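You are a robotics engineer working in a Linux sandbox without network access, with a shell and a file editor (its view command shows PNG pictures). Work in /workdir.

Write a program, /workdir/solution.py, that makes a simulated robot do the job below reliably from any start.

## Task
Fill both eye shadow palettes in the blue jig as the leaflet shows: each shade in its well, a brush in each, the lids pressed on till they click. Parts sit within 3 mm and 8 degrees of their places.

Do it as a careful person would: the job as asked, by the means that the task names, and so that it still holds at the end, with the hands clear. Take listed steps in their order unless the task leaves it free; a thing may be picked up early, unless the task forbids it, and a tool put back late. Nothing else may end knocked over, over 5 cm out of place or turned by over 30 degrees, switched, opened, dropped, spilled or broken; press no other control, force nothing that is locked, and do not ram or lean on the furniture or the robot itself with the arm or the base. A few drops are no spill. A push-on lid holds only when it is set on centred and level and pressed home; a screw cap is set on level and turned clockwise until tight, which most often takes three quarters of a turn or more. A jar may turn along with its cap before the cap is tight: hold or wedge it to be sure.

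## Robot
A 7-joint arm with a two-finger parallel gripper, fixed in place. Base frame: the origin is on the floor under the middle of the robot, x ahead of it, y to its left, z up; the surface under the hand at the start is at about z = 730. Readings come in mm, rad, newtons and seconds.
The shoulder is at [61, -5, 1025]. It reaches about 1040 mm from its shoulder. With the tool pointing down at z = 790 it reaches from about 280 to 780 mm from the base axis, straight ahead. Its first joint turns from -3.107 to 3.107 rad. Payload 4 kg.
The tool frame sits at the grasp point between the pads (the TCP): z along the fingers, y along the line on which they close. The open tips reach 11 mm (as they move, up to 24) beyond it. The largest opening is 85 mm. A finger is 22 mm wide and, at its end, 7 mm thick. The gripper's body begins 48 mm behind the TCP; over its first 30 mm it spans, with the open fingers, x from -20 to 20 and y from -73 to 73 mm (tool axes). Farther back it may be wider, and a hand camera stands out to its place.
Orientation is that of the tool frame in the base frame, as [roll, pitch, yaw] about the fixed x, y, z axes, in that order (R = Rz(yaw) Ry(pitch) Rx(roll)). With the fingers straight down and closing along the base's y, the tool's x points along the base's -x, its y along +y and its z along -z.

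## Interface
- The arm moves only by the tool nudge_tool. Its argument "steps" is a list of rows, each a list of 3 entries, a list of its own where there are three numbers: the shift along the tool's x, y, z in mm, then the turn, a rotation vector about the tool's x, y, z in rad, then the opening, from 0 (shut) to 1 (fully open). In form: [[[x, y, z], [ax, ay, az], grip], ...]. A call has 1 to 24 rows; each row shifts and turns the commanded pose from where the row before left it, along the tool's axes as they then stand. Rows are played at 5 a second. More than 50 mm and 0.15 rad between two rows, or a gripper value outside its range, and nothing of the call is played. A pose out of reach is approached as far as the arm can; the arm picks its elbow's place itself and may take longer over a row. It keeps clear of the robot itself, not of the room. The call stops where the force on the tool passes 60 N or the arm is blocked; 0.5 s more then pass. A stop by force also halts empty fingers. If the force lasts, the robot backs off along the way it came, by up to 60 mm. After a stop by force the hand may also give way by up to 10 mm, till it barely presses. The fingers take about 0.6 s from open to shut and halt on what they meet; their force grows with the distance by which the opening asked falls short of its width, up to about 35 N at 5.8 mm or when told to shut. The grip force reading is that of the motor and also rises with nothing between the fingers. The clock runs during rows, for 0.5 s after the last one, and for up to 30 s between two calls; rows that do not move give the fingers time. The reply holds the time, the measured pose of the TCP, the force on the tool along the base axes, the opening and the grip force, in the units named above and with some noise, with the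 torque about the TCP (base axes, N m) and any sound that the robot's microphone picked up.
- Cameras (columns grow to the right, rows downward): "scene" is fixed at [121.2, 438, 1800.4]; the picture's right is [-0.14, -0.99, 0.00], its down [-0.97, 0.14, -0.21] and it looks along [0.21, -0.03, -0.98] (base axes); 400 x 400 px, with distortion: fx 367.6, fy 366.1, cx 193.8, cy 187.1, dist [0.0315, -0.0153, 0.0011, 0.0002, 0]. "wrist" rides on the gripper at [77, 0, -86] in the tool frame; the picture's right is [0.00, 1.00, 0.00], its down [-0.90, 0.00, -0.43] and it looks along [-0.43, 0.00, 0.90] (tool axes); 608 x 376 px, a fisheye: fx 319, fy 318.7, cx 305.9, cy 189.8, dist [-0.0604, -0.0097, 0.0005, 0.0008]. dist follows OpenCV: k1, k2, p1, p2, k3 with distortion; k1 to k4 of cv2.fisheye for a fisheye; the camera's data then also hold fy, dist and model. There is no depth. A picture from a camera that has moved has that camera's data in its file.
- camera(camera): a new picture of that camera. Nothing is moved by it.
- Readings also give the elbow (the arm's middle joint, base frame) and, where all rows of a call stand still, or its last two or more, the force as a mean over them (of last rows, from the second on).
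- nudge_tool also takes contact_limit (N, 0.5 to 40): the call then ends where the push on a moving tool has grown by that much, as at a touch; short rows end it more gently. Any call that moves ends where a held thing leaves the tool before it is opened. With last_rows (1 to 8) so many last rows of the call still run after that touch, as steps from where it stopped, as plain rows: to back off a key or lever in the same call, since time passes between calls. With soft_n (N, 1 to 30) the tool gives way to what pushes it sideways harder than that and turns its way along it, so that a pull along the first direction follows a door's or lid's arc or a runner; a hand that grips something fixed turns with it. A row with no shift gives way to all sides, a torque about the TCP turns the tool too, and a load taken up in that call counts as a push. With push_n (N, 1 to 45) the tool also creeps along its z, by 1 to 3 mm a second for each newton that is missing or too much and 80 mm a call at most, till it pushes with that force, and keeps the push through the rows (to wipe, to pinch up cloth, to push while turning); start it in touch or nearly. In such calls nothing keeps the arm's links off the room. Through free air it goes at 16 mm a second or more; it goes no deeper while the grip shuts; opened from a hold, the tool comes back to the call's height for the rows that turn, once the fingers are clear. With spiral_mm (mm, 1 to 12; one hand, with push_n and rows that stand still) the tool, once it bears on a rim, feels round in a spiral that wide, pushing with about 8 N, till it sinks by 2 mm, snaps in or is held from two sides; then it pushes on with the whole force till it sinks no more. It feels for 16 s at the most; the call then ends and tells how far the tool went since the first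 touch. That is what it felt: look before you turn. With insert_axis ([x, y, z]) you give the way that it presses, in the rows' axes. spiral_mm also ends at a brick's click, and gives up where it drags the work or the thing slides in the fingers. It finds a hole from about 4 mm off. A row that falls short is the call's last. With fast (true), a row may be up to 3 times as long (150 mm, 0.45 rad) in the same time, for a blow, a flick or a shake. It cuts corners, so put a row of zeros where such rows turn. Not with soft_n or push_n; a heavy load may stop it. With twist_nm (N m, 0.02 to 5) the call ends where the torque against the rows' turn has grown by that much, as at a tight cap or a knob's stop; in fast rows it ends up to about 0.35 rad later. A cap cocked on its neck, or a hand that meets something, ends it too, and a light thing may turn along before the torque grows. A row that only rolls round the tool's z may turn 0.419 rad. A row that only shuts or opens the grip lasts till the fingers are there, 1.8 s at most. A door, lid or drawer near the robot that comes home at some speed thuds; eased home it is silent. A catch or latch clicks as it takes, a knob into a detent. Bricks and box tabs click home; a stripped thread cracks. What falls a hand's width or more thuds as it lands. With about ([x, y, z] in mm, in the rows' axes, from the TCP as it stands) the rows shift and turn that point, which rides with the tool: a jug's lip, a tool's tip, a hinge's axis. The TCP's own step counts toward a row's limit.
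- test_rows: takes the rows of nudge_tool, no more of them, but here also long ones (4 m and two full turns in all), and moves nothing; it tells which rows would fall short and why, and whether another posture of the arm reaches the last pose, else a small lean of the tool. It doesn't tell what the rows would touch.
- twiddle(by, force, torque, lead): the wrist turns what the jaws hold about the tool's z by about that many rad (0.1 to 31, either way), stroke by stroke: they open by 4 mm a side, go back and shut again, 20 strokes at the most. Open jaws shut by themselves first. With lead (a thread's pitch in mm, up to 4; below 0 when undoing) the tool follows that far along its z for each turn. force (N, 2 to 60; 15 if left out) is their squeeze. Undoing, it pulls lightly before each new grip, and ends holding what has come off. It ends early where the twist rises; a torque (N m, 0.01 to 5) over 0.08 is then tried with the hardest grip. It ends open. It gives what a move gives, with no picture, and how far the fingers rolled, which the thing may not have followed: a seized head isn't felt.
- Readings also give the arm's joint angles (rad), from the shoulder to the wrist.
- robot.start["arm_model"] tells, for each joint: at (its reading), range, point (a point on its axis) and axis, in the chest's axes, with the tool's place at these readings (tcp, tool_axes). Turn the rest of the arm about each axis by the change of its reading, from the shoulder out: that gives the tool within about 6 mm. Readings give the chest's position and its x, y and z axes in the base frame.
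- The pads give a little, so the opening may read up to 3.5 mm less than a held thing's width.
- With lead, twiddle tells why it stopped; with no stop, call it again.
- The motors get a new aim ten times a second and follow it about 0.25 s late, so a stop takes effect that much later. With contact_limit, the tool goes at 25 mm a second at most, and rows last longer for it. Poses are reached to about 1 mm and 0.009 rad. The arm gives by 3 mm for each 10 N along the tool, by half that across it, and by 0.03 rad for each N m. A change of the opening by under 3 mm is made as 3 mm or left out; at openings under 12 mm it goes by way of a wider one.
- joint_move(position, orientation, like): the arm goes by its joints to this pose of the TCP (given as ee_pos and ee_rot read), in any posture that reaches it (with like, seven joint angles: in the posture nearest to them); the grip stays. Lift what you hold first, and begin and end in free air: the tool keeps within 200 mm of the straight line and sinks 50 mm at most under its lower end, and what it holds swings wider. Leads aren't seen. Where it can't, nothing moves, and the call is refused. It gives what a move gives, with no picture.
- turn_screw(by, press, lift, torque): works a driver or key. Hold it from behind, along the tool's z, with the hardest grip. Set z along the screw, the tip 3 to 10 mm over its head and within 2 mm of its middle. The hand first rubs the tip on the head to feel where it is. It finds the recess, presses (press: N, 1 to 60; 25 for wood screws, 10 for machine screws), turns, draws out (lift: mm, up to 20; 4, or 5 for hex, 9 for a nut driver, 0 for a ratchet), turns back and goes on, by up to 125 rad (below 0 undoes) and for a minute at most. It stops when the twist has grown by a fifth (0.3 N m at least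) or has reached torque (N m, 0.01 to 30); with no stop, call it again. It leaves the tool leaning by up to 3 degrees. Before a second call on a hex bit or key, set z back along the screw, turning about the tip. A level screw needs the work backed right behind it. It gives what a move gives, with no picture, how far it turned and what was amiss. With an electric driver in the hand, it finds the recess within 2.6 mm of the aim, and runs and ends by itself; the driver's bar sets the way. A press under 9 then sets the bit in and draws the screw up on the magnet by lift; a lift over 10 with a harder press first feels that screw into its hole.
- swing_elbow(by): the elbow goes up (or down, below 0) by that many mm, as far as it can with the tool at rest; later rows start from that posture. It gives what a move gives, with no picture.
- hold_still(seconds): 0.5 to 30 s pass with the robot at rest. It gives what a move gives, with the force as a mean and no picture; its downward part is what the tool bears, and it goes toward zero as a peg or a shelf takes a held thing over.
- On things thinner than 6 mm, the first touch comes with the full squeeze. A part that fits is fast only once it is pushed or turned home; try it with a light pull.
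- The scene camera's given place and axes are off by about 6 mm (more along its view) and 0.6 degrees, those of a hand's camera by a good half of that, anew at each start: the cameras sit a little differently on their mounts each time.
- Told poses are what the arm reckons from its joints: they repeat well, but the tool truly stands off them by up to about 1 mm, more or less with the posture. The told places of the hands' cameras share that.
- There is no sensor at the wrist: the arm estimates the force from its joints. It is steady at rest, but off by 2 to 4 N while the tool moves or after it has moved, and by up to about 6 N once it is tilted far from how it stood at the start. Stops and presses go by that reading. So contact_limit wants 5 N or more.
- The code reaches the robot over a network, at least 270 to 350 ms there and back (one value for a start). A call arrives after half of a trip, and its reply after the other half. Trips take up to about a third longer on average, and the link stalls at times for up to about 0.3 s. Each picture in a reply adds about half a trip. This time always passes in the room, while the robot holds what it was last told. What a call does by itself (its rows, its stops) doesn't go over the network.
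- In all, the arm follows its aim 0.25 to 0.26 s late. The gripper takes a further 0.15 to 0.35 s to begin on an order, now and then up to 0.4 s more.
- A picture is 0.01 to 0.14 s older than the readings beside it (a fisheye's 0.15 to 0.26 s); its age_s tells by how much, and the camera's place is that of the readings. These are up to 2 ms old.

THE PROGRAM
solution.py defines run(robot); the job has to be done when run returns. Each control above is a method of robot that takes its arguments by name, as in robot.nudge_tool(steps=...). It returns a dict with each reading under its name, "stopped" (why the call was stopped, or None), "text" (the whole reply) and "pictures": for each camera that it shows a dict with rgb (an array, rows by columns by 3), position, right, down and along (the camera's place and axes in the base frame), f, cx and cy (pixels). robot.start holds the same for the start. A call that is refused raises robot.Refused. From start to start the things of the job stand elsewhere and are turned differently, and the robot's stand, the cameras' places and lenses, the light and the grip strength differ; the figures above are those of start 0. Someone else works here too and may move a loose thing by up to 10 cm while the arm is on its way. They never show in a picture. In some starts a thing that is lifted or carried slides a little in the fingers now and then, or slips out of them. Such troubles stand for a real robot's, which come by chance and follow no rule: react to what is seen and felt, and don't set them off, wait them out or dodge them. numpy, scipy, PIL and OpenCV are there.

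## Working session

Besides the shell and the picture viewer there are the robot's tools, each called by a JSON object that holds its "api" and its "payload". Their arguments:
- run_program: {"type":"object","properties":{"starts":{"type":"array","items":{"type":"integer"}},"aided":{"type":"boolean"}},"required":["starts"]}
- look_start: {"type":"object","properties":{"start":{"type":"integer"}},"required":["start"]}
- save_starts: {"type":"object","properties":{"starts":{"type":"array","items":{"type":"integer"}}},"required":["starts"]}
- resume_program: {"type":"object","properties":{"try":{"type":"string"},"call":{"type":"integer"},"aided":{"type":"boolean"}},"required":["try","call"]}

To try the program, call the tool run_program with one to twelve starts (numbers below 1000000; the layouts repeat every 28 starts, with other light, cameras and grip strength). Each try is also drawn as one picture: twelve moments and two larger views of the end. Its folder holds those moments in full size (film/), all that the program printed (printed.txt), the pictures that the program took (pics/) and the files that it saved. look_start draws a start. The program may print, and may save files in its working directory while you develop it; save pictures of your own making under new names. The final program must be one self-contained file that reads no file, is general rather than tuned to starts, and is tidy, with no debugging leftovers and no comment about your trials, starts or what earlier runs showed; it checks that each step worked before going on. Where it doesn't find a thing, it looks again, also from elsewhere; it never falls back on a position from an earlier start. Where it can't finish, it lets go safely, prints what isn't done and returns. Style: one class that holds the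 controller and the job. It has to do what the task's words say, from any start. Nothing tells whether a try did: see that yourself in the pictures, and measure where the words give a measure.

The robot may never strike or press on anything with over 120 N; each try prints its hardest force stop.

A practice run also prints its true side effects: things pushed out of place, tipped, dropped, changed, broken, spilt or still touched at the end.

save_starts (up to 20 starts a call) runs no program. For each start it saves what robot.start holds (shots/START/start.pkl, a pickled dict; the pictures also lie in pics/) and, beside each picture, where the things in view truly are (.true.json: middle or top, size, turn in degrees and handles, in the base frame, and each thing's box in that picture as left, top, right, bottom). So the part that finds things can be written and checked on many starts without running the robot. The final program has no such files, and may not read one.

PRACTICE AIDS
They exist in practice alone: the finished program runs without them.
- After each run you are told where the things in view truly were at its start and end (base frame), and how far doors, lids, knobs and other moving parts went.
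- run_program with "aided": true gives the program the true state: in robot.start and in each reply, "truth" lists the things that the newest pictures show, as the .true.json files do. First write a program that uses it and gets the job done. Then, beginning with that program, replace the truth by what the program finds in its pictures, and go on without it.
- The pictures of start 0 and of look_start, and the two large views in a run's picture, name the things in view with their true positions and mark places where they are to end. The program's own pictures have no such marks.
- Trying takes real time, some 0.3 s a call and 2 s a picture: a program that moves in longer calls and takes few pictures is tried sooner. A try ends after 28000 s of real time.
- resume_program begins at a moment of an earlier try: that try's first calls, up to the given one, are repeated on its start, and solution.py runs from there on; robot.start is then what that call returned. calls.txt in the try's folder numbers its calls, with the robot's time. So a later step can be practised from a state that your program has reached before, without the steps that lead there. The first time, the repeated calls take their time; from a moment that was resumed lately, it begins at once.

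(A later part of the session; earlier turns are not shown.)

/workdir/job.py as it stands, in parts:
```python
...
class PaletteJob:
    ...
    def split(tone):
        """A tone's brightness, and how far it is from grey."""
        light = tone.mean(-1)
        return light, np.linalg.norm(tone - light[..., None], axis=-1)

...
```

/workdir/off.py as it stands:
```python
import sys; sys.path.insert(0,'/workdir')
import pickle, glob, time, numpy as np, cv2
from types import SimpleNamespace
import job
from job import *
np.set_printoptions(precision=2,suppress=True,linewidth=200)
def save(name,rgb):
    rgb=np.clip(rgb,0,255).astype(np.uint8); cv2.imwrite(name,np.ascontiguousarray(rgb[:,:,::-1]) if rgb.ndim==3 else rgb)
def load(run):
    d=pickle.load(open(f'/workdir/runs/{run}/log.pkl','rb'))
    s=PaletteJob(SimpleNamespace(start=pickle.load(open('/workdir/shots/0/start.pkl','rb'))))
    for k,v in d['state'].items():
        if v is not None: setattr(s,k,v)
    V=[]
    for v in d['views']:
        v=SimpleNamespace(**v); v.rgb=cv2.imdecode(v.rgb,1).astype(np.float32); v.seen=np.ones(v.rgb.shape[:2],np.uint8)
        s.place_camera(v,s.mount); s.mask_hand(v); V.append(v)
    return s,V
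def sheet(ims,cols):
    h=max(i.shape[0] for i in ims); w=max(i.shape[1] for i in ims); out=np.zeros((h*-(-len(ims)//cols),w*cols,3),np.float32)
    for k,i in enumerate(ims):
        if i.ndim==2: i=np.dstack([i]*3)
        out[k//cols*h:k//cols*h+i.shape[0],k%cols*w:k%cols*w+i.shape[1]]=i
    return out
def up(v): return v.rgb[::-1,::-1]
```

{"api": "run_program", "payload": {"starts": [20,21,22,23,24,25,26,27,1003,2015]}}

```text
start 20: the program ran to its end; ended at 767 s after 450 calls; force stops 0; side effects: none; picture: runs/026_start20/film.png
truly, at the start (base frame, mm): white palette case middle [5.0, 616.0, 735.0], turned -43.0 degrees; cream eye shadow middle [448.0, 405.0, 734.0], turned 171.0 degrees; gold eye shadow middle [401.0, 320.0, 734.0], turned -122.0 degrees; orange eye shadow middle [432.0, 245.0, 734.0], turned 25.0 degrees; pink eye shadow middle [292.0, 363.0, 734.0], turned 41.0 degrees; red eye shadow middle [566.0, 461.0, 734.0], turned -126.0 degrees; brown eye shadow middle [514.0, 482.0, 734.0], turned 105.0 degrees; double-ended brush middle [196.0, 425.0, 743.0], turned -63.0 degrees; black palette case middle [78.0, 675.0, 735.0], turned -38.0 degrees; grey eye shadow middle [534.0, 292.0, 734.0], turned -62.0 degrees; green eye shadow middle [485.0, 344.0, 734.0], turned 166.0 degrees; teal eye shadow middle [603.0, 375.0, 734.0], turned 55.0 degrees; blue eye shadow middle [483.0, 269.0, 734.0], turned 46.0 degrees; purple eye shadow middle [488.0, 182.0, 734.0], turned 76.0 degrees; black eye shadow middle [492.0, 616.0, 734.0], turned -157.0 degrees; double-ended brush middle [231.0, 443.0, 743.0], turned -63.0 degrees
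truly, at the end (base frame, mm): white palette case middle [308.0, 513.0, 741.0], turned -45.0 degrees; cream eye shadow middle [262.0, 572.0, 746.0], turned 170.0 degrees; gold eye shadow middle [283.0, 551.0, 746.0], turned -122.0 degrees; orange eye shadow middle [305.0, 530.0, 746.0], turned 25.0 degrees; pink eye shadow middle [325.0, 509.0, 746.0], turned 40.0 degrees; red eye shadow middle [347.0, 487.0, 746.0], turned -126.0 degrees; brown eye shadow middle [368.0, 466.0, 746.0], turned 105.0 degrees; double-ended brush middle [361.0, 567.0, 746.0], turned -45.0 degrees; black palette case middle [371.0, 577.0, 741.0], turned -45.0 degrees; grey eye shadow middle [326.0, 636.0, 746.0], turned -61.0 degrees; green eye shadow middle [347.0, 615.0, 746.0], turned 164.0 degrees; teal eye shadow middle [367.0, 594.0, 746.0], turned 55.0 degrees; blue eye shadow middle [389.0, 573.0, 746.0], turned 46.0 degrees; purple eye shadow middle [410.0, 552.0, 746.0], turned 106.0 degrees; black eye shadow middle [432.0, 530.0, 746.0], turned 128.0 degrees; double-ended brush middle [297.0, 502.0, 746.0], turned -45.0 degrees
The purple pan: a move was stopped (stopped in row 9: the held thing left the tool; the commanded pose is now the measured one).
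Both palettes are filled and shut.

start 21: the program ran to its end; ended at 743 s after 427 calls; force stops 0; side effects: none; picture: runs/026_start21/film.png
truly, at the start (base frame, mm): white palette case middle [251.0, 480.0, 735.0], turned -41.0 degrees; cream eye shadow middle [537.0, 178.0, 734.0], turned -161.0 degrees; gold eye shadow middle [643.0, 488.0, 734.0], turned 2.0 degrees; orange eye shadow middle [740.0, 71.0, 734.0], turned 145.0 degrees; pink eye shadow middle [652.0, 279.0, 734.0], turned 156.0 degrees; red eye shadow middle [608.0, 181.0, 734.0], turned -137.0 degrees; brown eye shadow middle [761.0, 419.0, 734.0], turned -93.0 degrees; double-ended brush middle [411.0, 296.0, 743.0], turned -53.0 degrees; black palette case middle [313.0, 550.0, 735.0], turned 128.0 degrees; grey eye shadow middle [537.0, 252.0, 734.0], turned -110.0 degrees; green eye shadow middle [664.0, 205.0, 734.0], turned -143.0 degrees; teal eye shadow middle [754.0, 265.0, 734.0], turned -90.0 degrees; blue eye shadow middle [470.0, 180.0, 734.0], turned -135.0 degrees; purple eye shadow middle [572.0, 567.0, 734.0], turned -8.0 degrees; black eye shadow middle [718.0, 225.0, 734.0], turned 141.0 degrees; double-ended brush middle [443.0, 321.0, 743.0], turned -53.0 degrees
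truly, at the end (base frame, mm): white palette case middle [485.0, 407.0, 741.0], turned -45.0 degrees; cream eye shadow middle [439.0, 467.0, 746.0], turned -161.0 degrees; gold eye shadow middle [460.0, 445.0, 746.0], turned -119.0 degrees; orange eye shadow middle [481.0, 424.0, 746.0], turned 145.0 degrees; pink eye shadow middle [502.0, 403.0, 746.0], turned 156.0 degrees; red eye shadow middle [523.0, 382.0, 746.0], turned -137.0 degrees; brown eye shadow middle [544.0, 361.0, 746.0], turned -19.0 degrees; double-ended brush middle [538.0, 460.0, 746.0], turned -45.0 degrees; black palette case middle [548.0, 470.0, 741.0], turned -45.0 degrees; grey eye shadow middle [502.0, 530.0, 746.0], turned -109.0 degrees; green eye shadow middle [523.0, 509.0, 746.0], turned -143.0 degrees; teal eye shadow middle [545.0, 487.0, 746.0], turned -121.0 degrees; blue eye shadow middle [566.0, 466.0, 746.0], turned -136.0 degrees; purple eye shadow middle [587.0, 445.0, 746.0], turned -70.0 degrees; black eye shadow middle [608.0, 424.0, 746.0], turned 142.0 degrees; double-ended brush middle [475.0, 396.0, 746.0], turned -45.0 degrees
The lid of the black case: it is not in the fingers.
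Both palettes are filled and shut.

start 22: the program ran to its end; ended at 702 s after 409 calls; force stops 0; side effects: none; picture: runs/026_start22/film.png
truly, at the start (base frame, mm): white palette case middle [136.0, 518.0, 735.0], turned -49.0 degrees; cream eye shadow middle [728.0, 330.0, 734.0], turned 116.0 degrees; gold eye shadow middle [552.0, 200.0, 734.0], turned -106.0 degrees; orange eye shadow middle [669.0, 145.0, 734.0], turned -155.0 degrees; pink eye shadow middle [585.0, 486.0, 734.0], turned -21.0 degrees; red eye shadow middle [561.0, 361.0, 734.0], turned 68.0 degrees; brown eye shadow middle [683.0, 420.0, 734.0], turned -65.0 degrees; double-ended brush middle [317.0, 329.0, 743.0], turned -45.0 degrees; black palette case middle [196.0, 591.0, 735.0], turned -52.0 degrees; grey eye shadow middle [637.0, 194.0, 734.0], turned 137.0 degrees; green eye shadow middle [402.0, 256.0, 734.0], turned 105.0 degrees; teal eye shadow middle [485.0, 326.0, 734.0], turned 65.0 degrees; blue eye shadow middle [681.0, 234.0, 734.0], turned 18.0 degrees; purple eye shadow middle [487.0, 247.0, 734.0], turned -105.0 degrees; black eye shadow middle [585.0, 126.0, 734.0], turned -85.0 degrees; double-ended brush middle [346.0, 357.0, 743.0], turned -45.0 degrees
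truly, at the end (base frame, mm): white palette case middle [378.0, 443.0, 741.0], turned -45.0 degrees; cream eye shadow middle [332.0, 502.0, 746.0], turned 86.0 degrees; gold eye shadow middle [353.0, 481.0, 746.0], turned -106.0 degrees; orange eye shadow middle [375.0, 459.0, 746.0], turned -155.0 degrees; pink eye shadow middle [396.0, 439.0, 746.0], turned -36.0 degrees; red eye shadow middle [417.0, 417.0, 746.0], turned 68.0 degrees; brown eye shadow middle [438.0, 396.0, 746.0], turned -110.0 degrees; double-ended brush middle [432.0, 495.0, 746.0], turned -45.0 degrees; black palette case middle [442.0, 506.0, 741.0], turned -45.0 degrees; grey eye shadow middle [396.0, 565.0, 746.0], turned 137.0 degrees; green eye shadow middle [418.0, 544.0, 746.0], turned 105.0 degrees; teal eye shadow middle [439.0, 523.0, 746.0], turned 65.0 degrees; blue eye shadow middle [460.0, 502.0, 746.0], turned 18.0 degrees; purple eye shadow middle [481.0, 481.0, 746.0], turned -105.0 degrees; black eye shadow middle [502.0, 460.0, 746.0], turned -85.0 degrees; double-ended brush middle [368.0, 432.0, 746.0], turned -45.0 degrees
Both palettes are filled and shut.

start 23: the program ran to its end; ended at 655 s after 390 calls; force stops 0; side effects: none; picture: runs/026_start23/film.png
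truly, at the start (base frame, mm): white palette case middle [-8.0, 518.0, 735.0], turned -55.0 degrees; cream eye shadow middle [578.0, 401.0, 734.0], turned -95.0 degrees; gold eye shadow middle [405.0, 351.0, 734.0], turned -108.0 degrees; orange eye shadow middle [400.0, 524.0, 734.0], turned 120.0 degrees; pink eye shadow middle [407.0, 253.0, 734.0], turned 55.0 degrees; red eye shadow middle [541.0, 350.0, 734.0], turned -93.0 degrees; brown eye shadow middle [481.0, 318.0, 734.0], turned -156.0 degrees; double-ended brush middle [119.0, 357.0, 743.0], turned -34.0 degrees; black palette case middle [31.0, 635.0, 735.0], turned -48.0 degrees; grey eye shadow middle [320.0, 142.0, 734.0], turned 118.0 degrees; green eye shadow middle [511.0, 108.0, 734.0], turned 92.0 degrees; teal eye shadow middle [223.0, 229.0, 734.0], turned 100.0 degrees; blue eye shadow middle [517.0, 236.0, 734.0], turned -137.0 degrees; purple eye shadow middle [317.0, 211.0, 734.0], turned 74.0 degrees; black eye shadow middle [262.0, 288.0, 734.0], turned -26.0 degrees; double-ended brush middle [141.0, 390.0, 743.0], turned -34.0 degrees
truly, at the end (base frame, mm): white palette case middle [237.0, 443.0, 741.0], turned -45.0 degrees; cream eye shadow middle [190.0, 502.0, 746.0], turned -95.0 degrees; gold eye shadow middle [211.0, 481.0, 746.0], turned -108.0 degrees; orange eye shadow middle [233.0, 460.0, 746.0], turned 75.0 degrees; pink eye shadow middle [253.0, 438.0, 746.0], turned 55.0 degrees; red eye shadow middle [275.0, 417.0, 746.0], turned -92.0 degrees; brown eye shadow middle [296.0, 396.0, 746.0], turned -156.0 degrees; double-ended brush middle [290.0, 495.0, 746.0], turned -45.0 degrees; black palette case middle [300.0, 506.0, 741.0], turned -45.0 degrees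; grey eye shadow middle [254.0, 566.0, 746.0], turned 118.0 degrees; green eye shadow middle [276.0, 545.0, 746.0], turned 92.0 degrees; teal eye shadow middle [297.0, 524.0, 746.0], turned 100.0 degrees; blue eye shadow middle [318.0, 502.0, 746.0], turned -137.0 degrees; purple eye shadow middle [339.0, 481.0, 746.0], turned 74.0 degrees; black eye shadow middle [361.0, 460.0, 746.0], turned -26.0 degrees; double-ended brush middle [226.0, 432.0, 746.0], turned -45.0 degrees
Both palettes are filled and shut.

start 24: the program ran to its end; ended at 2903 s after 1899 calls; force stops 0; side effects: none; picture: runs/026_start24/film.png
truly, at the start (base frame, mm): white palette case middle [43.0, 449.0, 735.0], turned -41.0 degrees; cream eye shadow middle [501.0, 199.0, 734.0], turned -31.0 degrees; gold eye shadow middle [680.0, 113.0, 734.0], turned 158.0 degrees; orange eye shadow middle [486.0, 401.0, 734.0], turned 145.0 degrees; pink eye shadow middle [390.0, 128.0, 734.0], turned -107.0 degrees; red eye shadow middle [194.0, 376.0, 734.0], turned -110.0 degrees; brown eye shadow middle [562.0, 164.0, 734.0], turned 45.0 degrees; double-ended brush middle [240.0, 245.0, 743.0], turned -36.0 degrees; black palette case middle [94.0, 540.0, 735.0], turned 142.0 degrees; grey eye shadow middle [585.0, 73.0, 734.0], turned 143.0 degrees; green eye shadow middle [525.0, 112.0, 734.0], turned 57.0 degrees; teal eye shadow middle [660.0, 234.0, 734.0], turned 154.0 degrees; blue eye shadow middle [452.0, 62.0, 734.0], turned -149.0 degrees; purple eye shadow middle [410.0, 250.0, 734.0], turned 13.0 degrees; black eye shadow middle [325.0, 174.0, 734.0], turned -174.0 degrees; double-ended brush middle [263.0, 278.0, 743.0], turned -36.0 degrees
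truly, at the end (base frame, mm): white palette case middle [329.0, 350.0, 744.0], turned -46.0 degrees; cream eye shadow middle [192.0, 487.0, 734.0], turned -35.0 degrees; gold eye shadow middle [283.0, 410.0, 747.0], turned 158.0 degrees; orange eye shadow middle [304.0, 389.0, 748.0], turned -127.0 degrees; pink eye shadow middle [326.0, 368.0, 748.0], turned -109.0 degrees; red eye shadow middle [436.0, 265.0, 734.0], turned -109.0 degrees; double-ended brush middle [362.0, 424.0, 746.0], turned -45.0 degrees; black palette case middle [372.0, 435.0, 741.0], turned -45.0 degrees; grey eye shadow middle [325.0, 495.0, 746.0], turned 143.0 degrees; green eye shadow middle [346.0, 473.0, 746.0], turned 56.0 degrees; teal eye shadow middle [368.0, 452.0, 746.0], turned 154.0 degrees; blue eye shadow middle [389.0, 431.0, 746.0], turned -146.0 degrees; purple eye shadow middle [411.0, 410.0, 746.0], turned 13.0 degrees; black eye shadow middle [431.0, 389.0, 746.0], turned -174.0 degrees; double-ended brush middle [297.0, 360.0, 750.0], turned -45.0 degrees; clear palette lid middle [175.0, 642.0, 736.0], turned 105.0 degrees
The white case: it is not seen in the fingers.
The white case: it is not seen in the fingers.
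The white case: it is not seen in the fingers.
The blue pan: a move was stopped (stopped in row 5: the held thing left the tool; the commanded pose is now the measured one).
The cream pan: it does not go into its place.
The cream pan: it does not go into its place.
The cream pan: it does not go into its place.
The cream pan: it does not go into its place.
The cream pan: it does not go into its place.
The cream pan: it does not go into its place.
The cream pan: it does not go into its place.
The cream pan: it does not go into its place.
The cream pan: it does not go into its place.
The cream pan: it does not go into its place.
The pink pan: it does not go into its place.
The red pan: it does not go into its place.
The red pan: it does not go into its place.
The red pan: it does not go into its place.
The red pan: it does not go into its place.
The red pan: it does not go into its place.
The red pan: it does not go into its place.
The red pan: it does not go into its place.
The red pan: it does not go into its place.
The red pan: it does not go into its place.
The brown pan: it does not go into its place.
The brown pan: it does not go into its place.
The brown pan: it does not go into its place.
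The brown pan: it does not go into its place.
The brown pan: it does not go into its place.
The brown pan: it does not go into its place.
The brown pan: it does not go into its place.
The brown pan: it does not go into its place.
The brown pan: it does not go into its place.
The brown pan: it does not go into its place.
Not done: cream pan, red pan, brown pan, lid of the white case.

start 25: the program ran to its end; ended at 788 s after 456 calls; force stops 0; side effects: none; picture: runs/026_start25/film.png
truly, at the start (base frame, mm): white palette case middle [217.0, 440.0, 735.0], turned -45.0 degrees; cream eye shadow middle [423.0, 198.0, 734.0], turned 113.0 degrees; gold eye shadow middle [608.0, 129.0, 734.0], turned 141.0 degrees; orange eye shadow middle [650.0, 70.0, 734.0], turned -96.0 degrees; pink eye shadow middle [659.0, -7.0, 734.0], turned -1.0 degrees; red eye shadow middle [480.0, 141.0, 734.0], turned -110.0 degrees; brown eye shadow middle [848.0, 281.0, 734.0], turned 168.0 degrees; double-ended brush middle [358.0, 290.0, 743.0], turned -59.0 degrees; black palette case middle [272.0, 524.0, 735.0], turned -39.0 degrees; grey eye shadow middle [656.0, 274.0, 734.0], turned -153.0 degrees; green eye shadow middle [666.0, 414.0, 734.0], turned 15.0 degrees; teal eye shadow middle [679.0, 180.0, 734.0], turned -166.0 degrees; blue eye shadow middle [569.0, 227.0, 734.0], turned 76.0 degrees; purple eye shadow middle [639.0, 344.0, 734.0], turned -2.0 degrees; black eye shadow middle [723.0, 154.0, 734.0], turned -162.0 degrees; double-ended brush middle [393.0, 310.0, 743.0], turned -59.0 degrees
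truly, at the end (base frame, mm): white palette case middle [449.0, 372.0, 741.0], turned -45.0 degrees; cream eye shadow middle [403.0, 431.0, 746.0], turned 113.0 degrees; gold eye shadow middle [424.0, 410.0, 746.0], turned 141.0 degrees; orange eye shadow middle [446.0, 389.0, 746.0], turned -96.0 degrees; pink eye shadow middle [466.0, 368.0, 746.0], turned -1.0 degrees; red eye shadow middle [488.0, 346.0, 746.0], turned -110.0 degrees; brown eye shadow middle [509.0, 325.0, 746.0], turned 153.0 degrees; double-ended brush middle [503.0, 425.0, 746.0], turned -45.0 degrees; black palette case middle [513.0, 435.0, 741.0], turned -45.0 degrees; grey eye shadow middle [466.0, 495.0, 746.0], turned -153.0 degrees; green eye shadow middle [488.0, 474.0, 746.0], turned -90.0 degrees; teal eye shadow middle [509.0, 452.0, 746.0], turned -165.0 degrees; blue eye shadow middle [530.0, 432.0, 746.0], turned 120.0 degrees; purple eye shadow middle [552.0, 411.0, 746.0], turned -2.0 degrees; black eye shadow middle [572.0, 389.0, 746.0], turned -162.0 degrees; double-ended brush middle [439.0, 360.0, 746.0], turned -45.0 degrees
The blue pan: a move was stopped (stopped in row 5: the held thing left the tool; the commanded pose is now the measured one).
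The brown pan: a move was stopped (stopped in row 6: the held thing left the tool; the commanded pose is now the measured one).
Both palettes are filled and shut.

start 26: the program ran to its end; ended at 655 s after 405 calls; force stops 0; side effects: none; picture: runs/026_start26/film.png
truly, at the start (base frame, mm): white palette case middle [361.0, 402.0, 735.0], turned -98.0 degrees; cream eye shadow middle [411.0, -290.0, 734.0], turned -91.0 degrees; gold eye shadow middle [334.0, 72.0, 734.0], turned 55.0 degrees; orange eye shadow middle [676.0, 5.0, 734.0], turned -166.0 degrees; pink eye shadow middle [527.0, -36.0, 734.0], turned -18.0 degrees; red eye shadow middle [473.0, 274.0, 734.0], turned -115.0 degrees; brown eye shadow middle [365.0, -91.0, 734.0], turned 157.0 degrees; double-ended brush middle [368.0, 212.0, 743.0], turned -94.0 degrees; black palette case middle [453.0, 405.0, 735.0], turned -95.0 degrees; grey eye shadow middle [395.0, -35.0, 734.0], turned 93.0 degrees; green eye shadow middle [613.0, -69.0, 734.0], turned 134.0 degrees; teal eye shadow middle [682.0, 92.0, 734.0], turned -174.0 degrees; blue eye shadow middle [533.0, -261.0, 734.0], turned 144.0 degrees; purple eye shadow middle [419.0, 61.0, 734.0], turned -40.0 degrees; black eye shadow middle [685.0, -119.0, 734.0], turned 104.0 degrees; double-ended brush middle [407.0, 210.0, 743.0], turned -94.0 degrees
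truly, at the end (base frame, mm): white palette case middle [481.0, 145.0, 741.0], turned -90.0 degrees; cream eye shadow middle [490.0, 220.0, 746.0], turned -99.0 degrees; gold eye shadow middle [490.0, 190.0, 746.0], turned 56.0 degrees; orange eye shadow middle [490.0, 159.0, 746.0], turned -167.0 degrees; pink eye shadow middle [490.0, 129.0, 746.0], turned -18.0 degrees; red eye shadow middle [490.0, 99.0, 746.0], turned -115.0 degrees; brown eye shadow middle [490.0, 70.0, 746.0], turned 157.0 degrees; double-ended brush middle [555.0, 145.0, 746.0], turned -90.0 degrees; black palette case middle [571.0, 145.0, 741.0], turned -90.0 degrees; grey eye shadow middle [580.0, 220.0, 746.0], turned 93.0 degrees; green eye shadow middle [580.0, 190.0, 746.0], turned 135.0 degrees; teal eye shadow middle [580.0, 160.0, 746.0], turned 112.0 degrees; blue eye shadow middle [580.0, 130.0, 746.0], turned 144.0 degrees; purple eye shadow middle [580.0, 101.0, 746.0], turned 50.0 degrees; black eye shadow middle [580.0, 70.0, 746.0], turned 104.0 degrees; double-ended brush middle [465.0, 144.0, 746.0], turned -90.0 degrees
The green pan: it is not in the fingers.
Both palettes are filled and shut.

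start 27: the program ran to its end; ended at 772 s after 458 calls; force stops 0; side effects: none; picture: runs/026_start27/film.png
truly, at the start (base frame, mm): white palette case middle [195.0, 435.0, 735.0], turned -45.0 degrees; cream eye shadow middle [663.0, 70.0, 734.0], turned 165.0 degrees; gold eye shadow middle [616.0, 255.0, 734.0], turned -9.0 degrees; orange eye shadow middle [508.0, 159.0, 734.0], turned 5.0 degrees; pink eye shadow middle [572.0, 198.0, 734.0], turned 114.0 degrees; red eye shadow middle [612.0, 99.0, 734.0], turned -150.0 degrees; brown eye shadow middle [524.0, 105.0, 734.0], turned -55.0 degrees; double-ended brush middle [352.0, 292.0, 743.0], turned -46.0 degrees; black palette case middle [240.0, 517.0, 735.0], turned -45.0 degrees; grey eye shadow middle [417.0, 178.0, 734.0], turned -173.0 degrees; green eye shadow middle [721.0, 328.0, 734.0], turned 97.0 degrees; teal eye shadow middle [780.0, 252.0, 734.0], turned 19.0 degrees; blue eye shadow middle [472.0, 204.0, 734.0], turned -165.0 degrees; purple eye shadow middle [789.0, 141.0, 734.0], turned -139.0 degrees; black eye shadow middle [825.0, 182.0, 734.0], turned -46.0 degrees; double-ended brush middle [381.0, 320.0, 743.0], turned -46.0 degrees
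truly, at the end (base frame, mm): white palette case middle [449.0, 372.0, 741.0], turned -45.0 degrees; cream eye shadow middle [403.0, 431.0, 746.0], turned 165.0 degrees; gold eye shadow middle [424.0, 410.0, 746.0], turned -9.0 degrees; orange eye shadow middle [446.0, 389.0, 746.0], turned 5.0 degrees; pink eye shadow middle [467.0, 368.0, 746.0], turned 111.0 degrees; red eye shadow middle [488.0, 347.0, 746.0], turned -150.0 degrees; brown eye shadow middle [509.0, 325.0, 746.0], turned -55.0 degrees; double-ended brush middle [502.0, 424.0, 746.0], turned -45.0 degrees; black palette case middle [513.0, 436.0, 741.0], turned -45.0 degrees; grey eye shadow middle [466.0, 495.0, 746.0], turned -173.0 degrees; green eye shadow middle [488.0, 474.0, 746.0], turned 52.0 degrees; teal eye shadow middle [508.0, 453.0, 746.0], turned -12.0 degrees; blue eye shadow middle [530.0, 432.0, 746.0], turned -165.0 degrees; purple eye shadow middle [551.0, 410.0, 746.0], turned -154.0 degrees; black eye shadow middle [572.0, 389.0, 746.0], turned 73.0 degrees; double-ended brush middle [438.0, 361.0, 746.0], turned -45.0 degrees
The pink pan: a move was stopped (stopped in row 5: the held thing left the tool; the commanded pose is now the measured one).
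The lid of the white case: a move was stopped (stopped in row 1: the held thing left the tool; the commanded pose is now the measured one).
Both palettes are filled and shut.

start 1003: the program ran to its end; ended at 643 s after 398 calls; force stops 0; side effects: none; picture: runs/026_start1003/film.png
truly, at the start (base frame, mm): white palette case middle [-7.0, 518.0, 735.0], turned -55.0 degrees; cream eye shadow middle [578.0, 401.0, 734.0], turned -95.0 degrees; gold eye shadow middle [405.0, 351.0, 734.0], turned -108.0 degrees; orange eye shadow middle [400.0, 523.0, 734.0], turned 120.0 degrees; pink eye shadow middle [407.0, 253.0, 734.0], turned 55.0 degrees; red eye shadow middle [541.0, 350.0, 734.0], turned -93.0 degrees; brown eye shadow middle [481.0, 318.0, 734.0], turned -156.0 degrees; double-ended brush middle [119.0, 357.0, 743.0], turned -34.0 degrees; black palette case middle [31.0, 635.0, 735.0], turned -48.0 degrees; grey eye shadow middle [320.0, 142.0, 734.0], turned 118.0 degrees; green eye shadow middle [511.0, 108.0, 734.0], turned 92.0 degrees; teal eye shadow middle [223.0, 229.0, 734.0], turned 100.0 degrees; blue eye shadow middle [517.0, 235.0, 734.0], turned -137.0 degrees; purple eye shadow middle [317.0, 211.0, 734.0], turned 74.0 degrees; black eye shadow middle [262.0, 288.0, 734.0], turned -26.0 degrees; double-ended brush middle [141.0, 390.0, 743.0], turned -34.0 degrees
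truly, at the end (base frame, mm): white palette case middle [237.0, 443.0, 741.0], turned -45.0 degrees; cream eye shadow middle [191.0, 502.0, 746.0], turned -95.0 degrees; gold eye shadow middle [212.0, 481.0, 746.0], turned -108.0 degrees; orange eye shadow middle [233.0, 460.0, 746.0], turned 89.0 degrees; pink eye shadow middle [255.0, 439.0, 746.0], turned 54.0 degrees; red eye shadow middle [276.0, 417.0, 746.0], turned -93.0 degrees; brown eye shadow middle [296.0, 396.0, 746.0], turned -156.0 degrees; double-ended brush middle [289.0, 496.0, 746.0], turned -45.0 degrees; black palette case middle [301.0, 506.0, 741.0], turned -45.0 degrees; grey eye shadow middle [254.0, 566.0, 746.0], turned 117.0 degrees; green eye shadow middle [275.0, 545.0, 746.0], turned 94.0 degrees; teal eye shadow middle [296.0, 523.0, 746.0], turned 100.0 degrees; blue eye shadow middle [317.0, 502.0, 746.0], turned -137.0 degrees; purple eye shadow middle [339.0, 481.0, 746.0], turned 73.0 degrees; black eye shadow middle [360.0, 460.0, 746.0], turned -27.0 degrees; double-ended brush middle [227.0, 432.0, 746.0], turned -45.0 degrees
Both palettes are filled and shut.

start 2015: the program ran to its end; ended at 682 s after 417 calls; force stops 0; side effects: none; picture: runs/026_start2015/film.png
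truly, at the start (base frame, mm): white palette case middle [195.0, 435.0, 735.0], turned -45.0 degrees; cream eye shadow middle [663.0, 70.0, 734.0], turned 165.0 degrees; gold eye shadow middle [616.0, 255.0, 734.0], turned -9.0 degrees; orange eye shadow middle [508.0, 159.0, 734.0], turned 5.0 degrees; pink eye shadow middle [572.0, 198.0, 734.0], turned 114.0 degrees; red eye shadow middle [612.0, 99.0, 734.0], turned -150.0 degrees; brown eye shadow middle [524.0, 105.0, 734.0], turned -55.0 degrees; double-ended brush middle [352.0, 292.0, 743.0], turned -46.0 degrees; black palette case middle [240.0, 517.0, 735.0], turned -45.0 degrees; grey eye shadow middle [417.0, 178.0, 734.0], turned -173.0 degrees; green eye shadow middle [721.0, 328.0, 734.0], turned 97.0 degrees; teal eye shadow middle [780.0, 252.0, 734.0], turned 19.0 degrees; blue eye shadow middle [472.0, 204.0, 734.0], turned -165.0 degrees; purple eye shadow middle [789.0, 141.0, 734.0], turned -139.0 degrees; black eye shadow middle [825.0, 182.0, 734.0], turned -46.0 degrees; double-ended brush middle [381.0, 320.0, 743.0], turned -46.0 degrees
truly, at the end (base frame, mm): white palette case middle [450.0, 371.0, 741.0], turned -45.0 degrees; cream eye shadow middle [404.0, 431.0, 746.0], turned 165.0 degrees; gold eye shadow middle [425.0, 410.0, 746.0], turned -9.0 degrees; orange eye shadow middle [446.0, 389.0, 746.0], turned 5.0 degrees; pink eye shadow middle [467.0, 367.0, 746.0], turned 113.0 degrees; red eye shadow middle [489.0, 346.0, 746.0], turned -150.0 degrees; brown eye shadow middle [510.0, 325.0, 746.0], turned -55.0 degrees; double-ended brush middle [503.0, 424.0, 746.0], turned -45.0 degrees; black palette case middle [513.0, 435.0, 741.0], turned -45.0 degrees; grey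 eye shadow middle [467.0, 494.0, 746.0], turned -173.0 degrees; green eye shadow middle [488.0, 473.0, 746.0], turned 52.0 degrees; teal eye shadow middle [510.0, 452.0, 746.0], turned -12.0 degrees; blue eye shadow middle [530.0, 431.0, 746.0], turned -165.0 degrees; purple eye shadow middle [552.0, 410.0, 746.0], turned -154.0 degrees; black eye shadow middle [573.0, 389.0, 746.0], turned 43.0 degrees; double-ended brush middle [439.0, 360.0, 746.0], turned -45.0 degrees
Both palettes are filled and shut.
```

```bash
cd /workdir && cmp solution.py tmp/final_v1.py && echo same; ls runs/026_start24 runs/026_start24/pics | head -50; grep -n camera runs/026_start24/calls.txt | head -32 | tr '\n' ';'; cat runs/026_start24/pics/$(ls runs/026_start24/pics | grep wrist | grep json | head -3 | tail -1) | head -c 700
```

```text
same
runs/026_start24:
calls.txt
film
film.png
pics
printed.txt
solution.py

runs/026_start24/pics:
000_scene.json
000_scene.png
000_wrist.json
000_wrist.png
006_wrist.json
006_wrist.png
010_wrist.json
010_wrist.png
013_wrist.json
013_wrist.png
022_wrist.json
022_wrist.png
026_wrist.json
026_wrist.png
030_wrist.json
030_wrist.png
033_wrist.json
033_wrist.png
037_wrist.json
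037_wrist.png
041_wrist.json
041_wrist.png
045_wrist.json
045_wrist.png
049_wrist.json
049_wrist.png
052_wrist.json
052_wrist.png
056_wrist.json
056_wrist.png
066_wrist.json
066_wrist.png
076_wrist.json
076_wrist.png
081_wrist.json
081_wrist.png
090_wrist.json
090_wrist.png
1001_wrist.json
1001_wrist.png
1008_wrist.json
5:5 7.8 s camera;8:8 13.6 s camera;11:11 16.6 s camera;18:18 29.0 s camera;21:21 33.0 s camera;24:24 38.3 s camera;27:27 41.5 s camera;30:30 46.1 s camera;33:33 50.2 s camera;36:36 56.2 s camera;39:39 61.5 s camera;42:42 65.7 s camera;45:45 87.5 s camera;53:53 103.8 s camera;61:61 117.3 s camera;65:65 126.6 s camera;72:72 138.4 s camera;82:82 156.1 s camera;89:89 167.1 s camera;99:99 183.8 s camera;106:106 194.8 s camera;116:116 211.1 s camera;119:119 214.6 s camera;126:126 225.5 s camera;134:134 239.1 s camera;137:137 244.5 s camera;144:144 256.2 s camera;152:152 268.9 s camera;155:155 274.3 s camera;162:162 285.6 s camera;170:170 298.6 s camera;173:173 303.0 s camera;{"position": [263.7, 480.0, 985.5], "right": [0.7018, 0.7124, -0.003], "down": [0.6445, -0.6331, 0.4287], "along": [0.3036, -0.3028, -0.9034], "f": 319.0, "cx": 305.9, "cy": 189.8, "fy": 318.7, "dist": [-0.0604, -0.0097, 0.0005, 0.0008], "model": "fisheye", "age_s": 0.237}
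```

View /workdir/runs/026_start24/film.png

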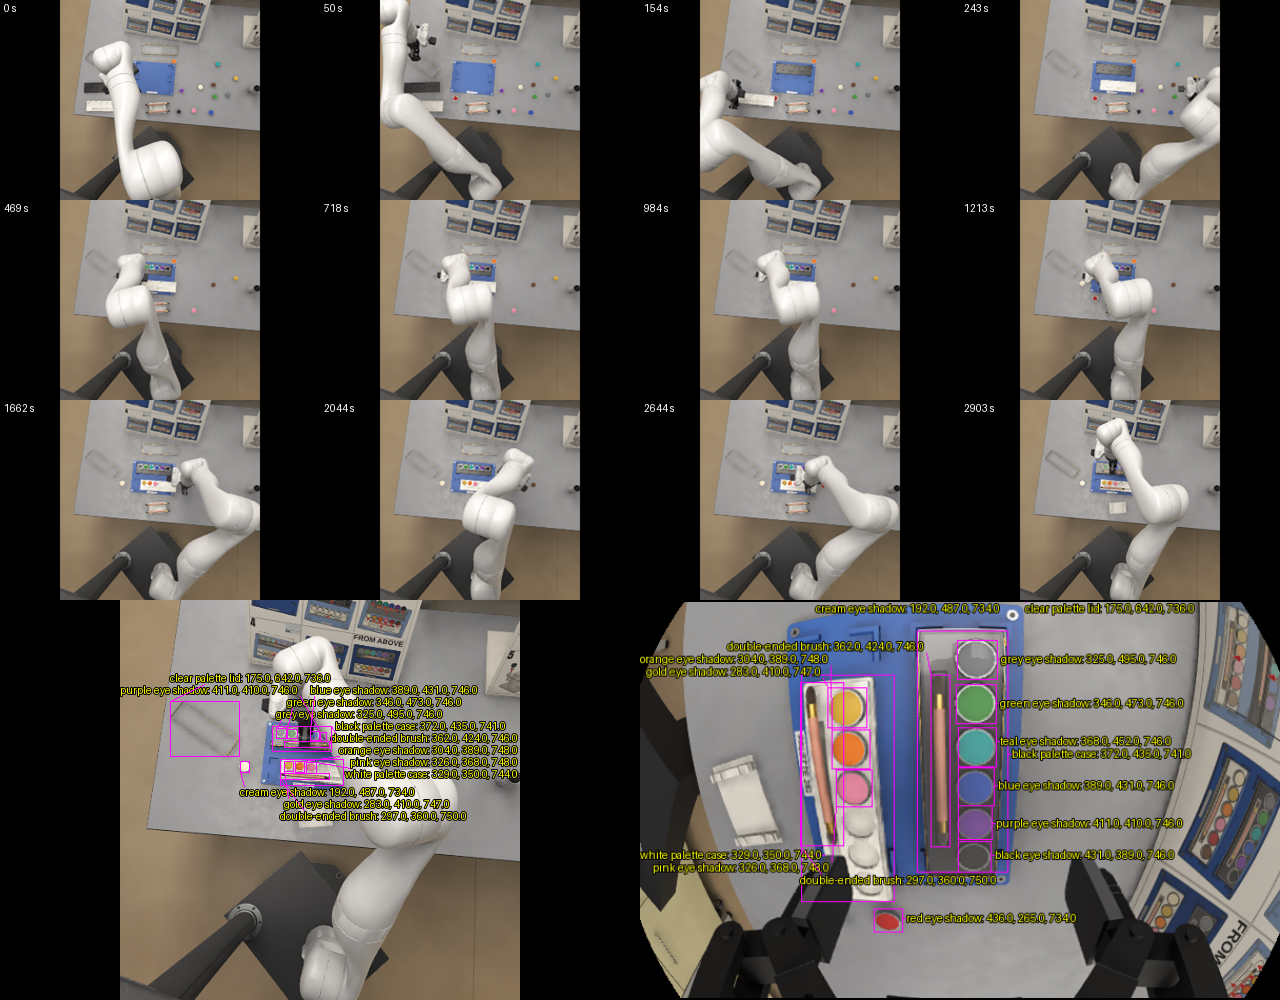

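```bash
cd /workdir && python3 - <<'E'
import glob,cv2,numpy as np,sys
from off import sheet
fs=sorted(glob.glob('runs/026_start24/pics/*_wrist.png'),key=lambda f:int(f.split('/')[-1].split('_')[0]))
ims=[]
for f in fs[16:25]:
    im=cv2.imread(f); cv2.putText(im,f.split('/')[-1],(5,15),0,.5,(0,255,255),1); ims.append(im)
cv2.imwrite('tmp/a.png',sheet(ims,3).astype(np.uint8))
E
```

```text
(no output)
```

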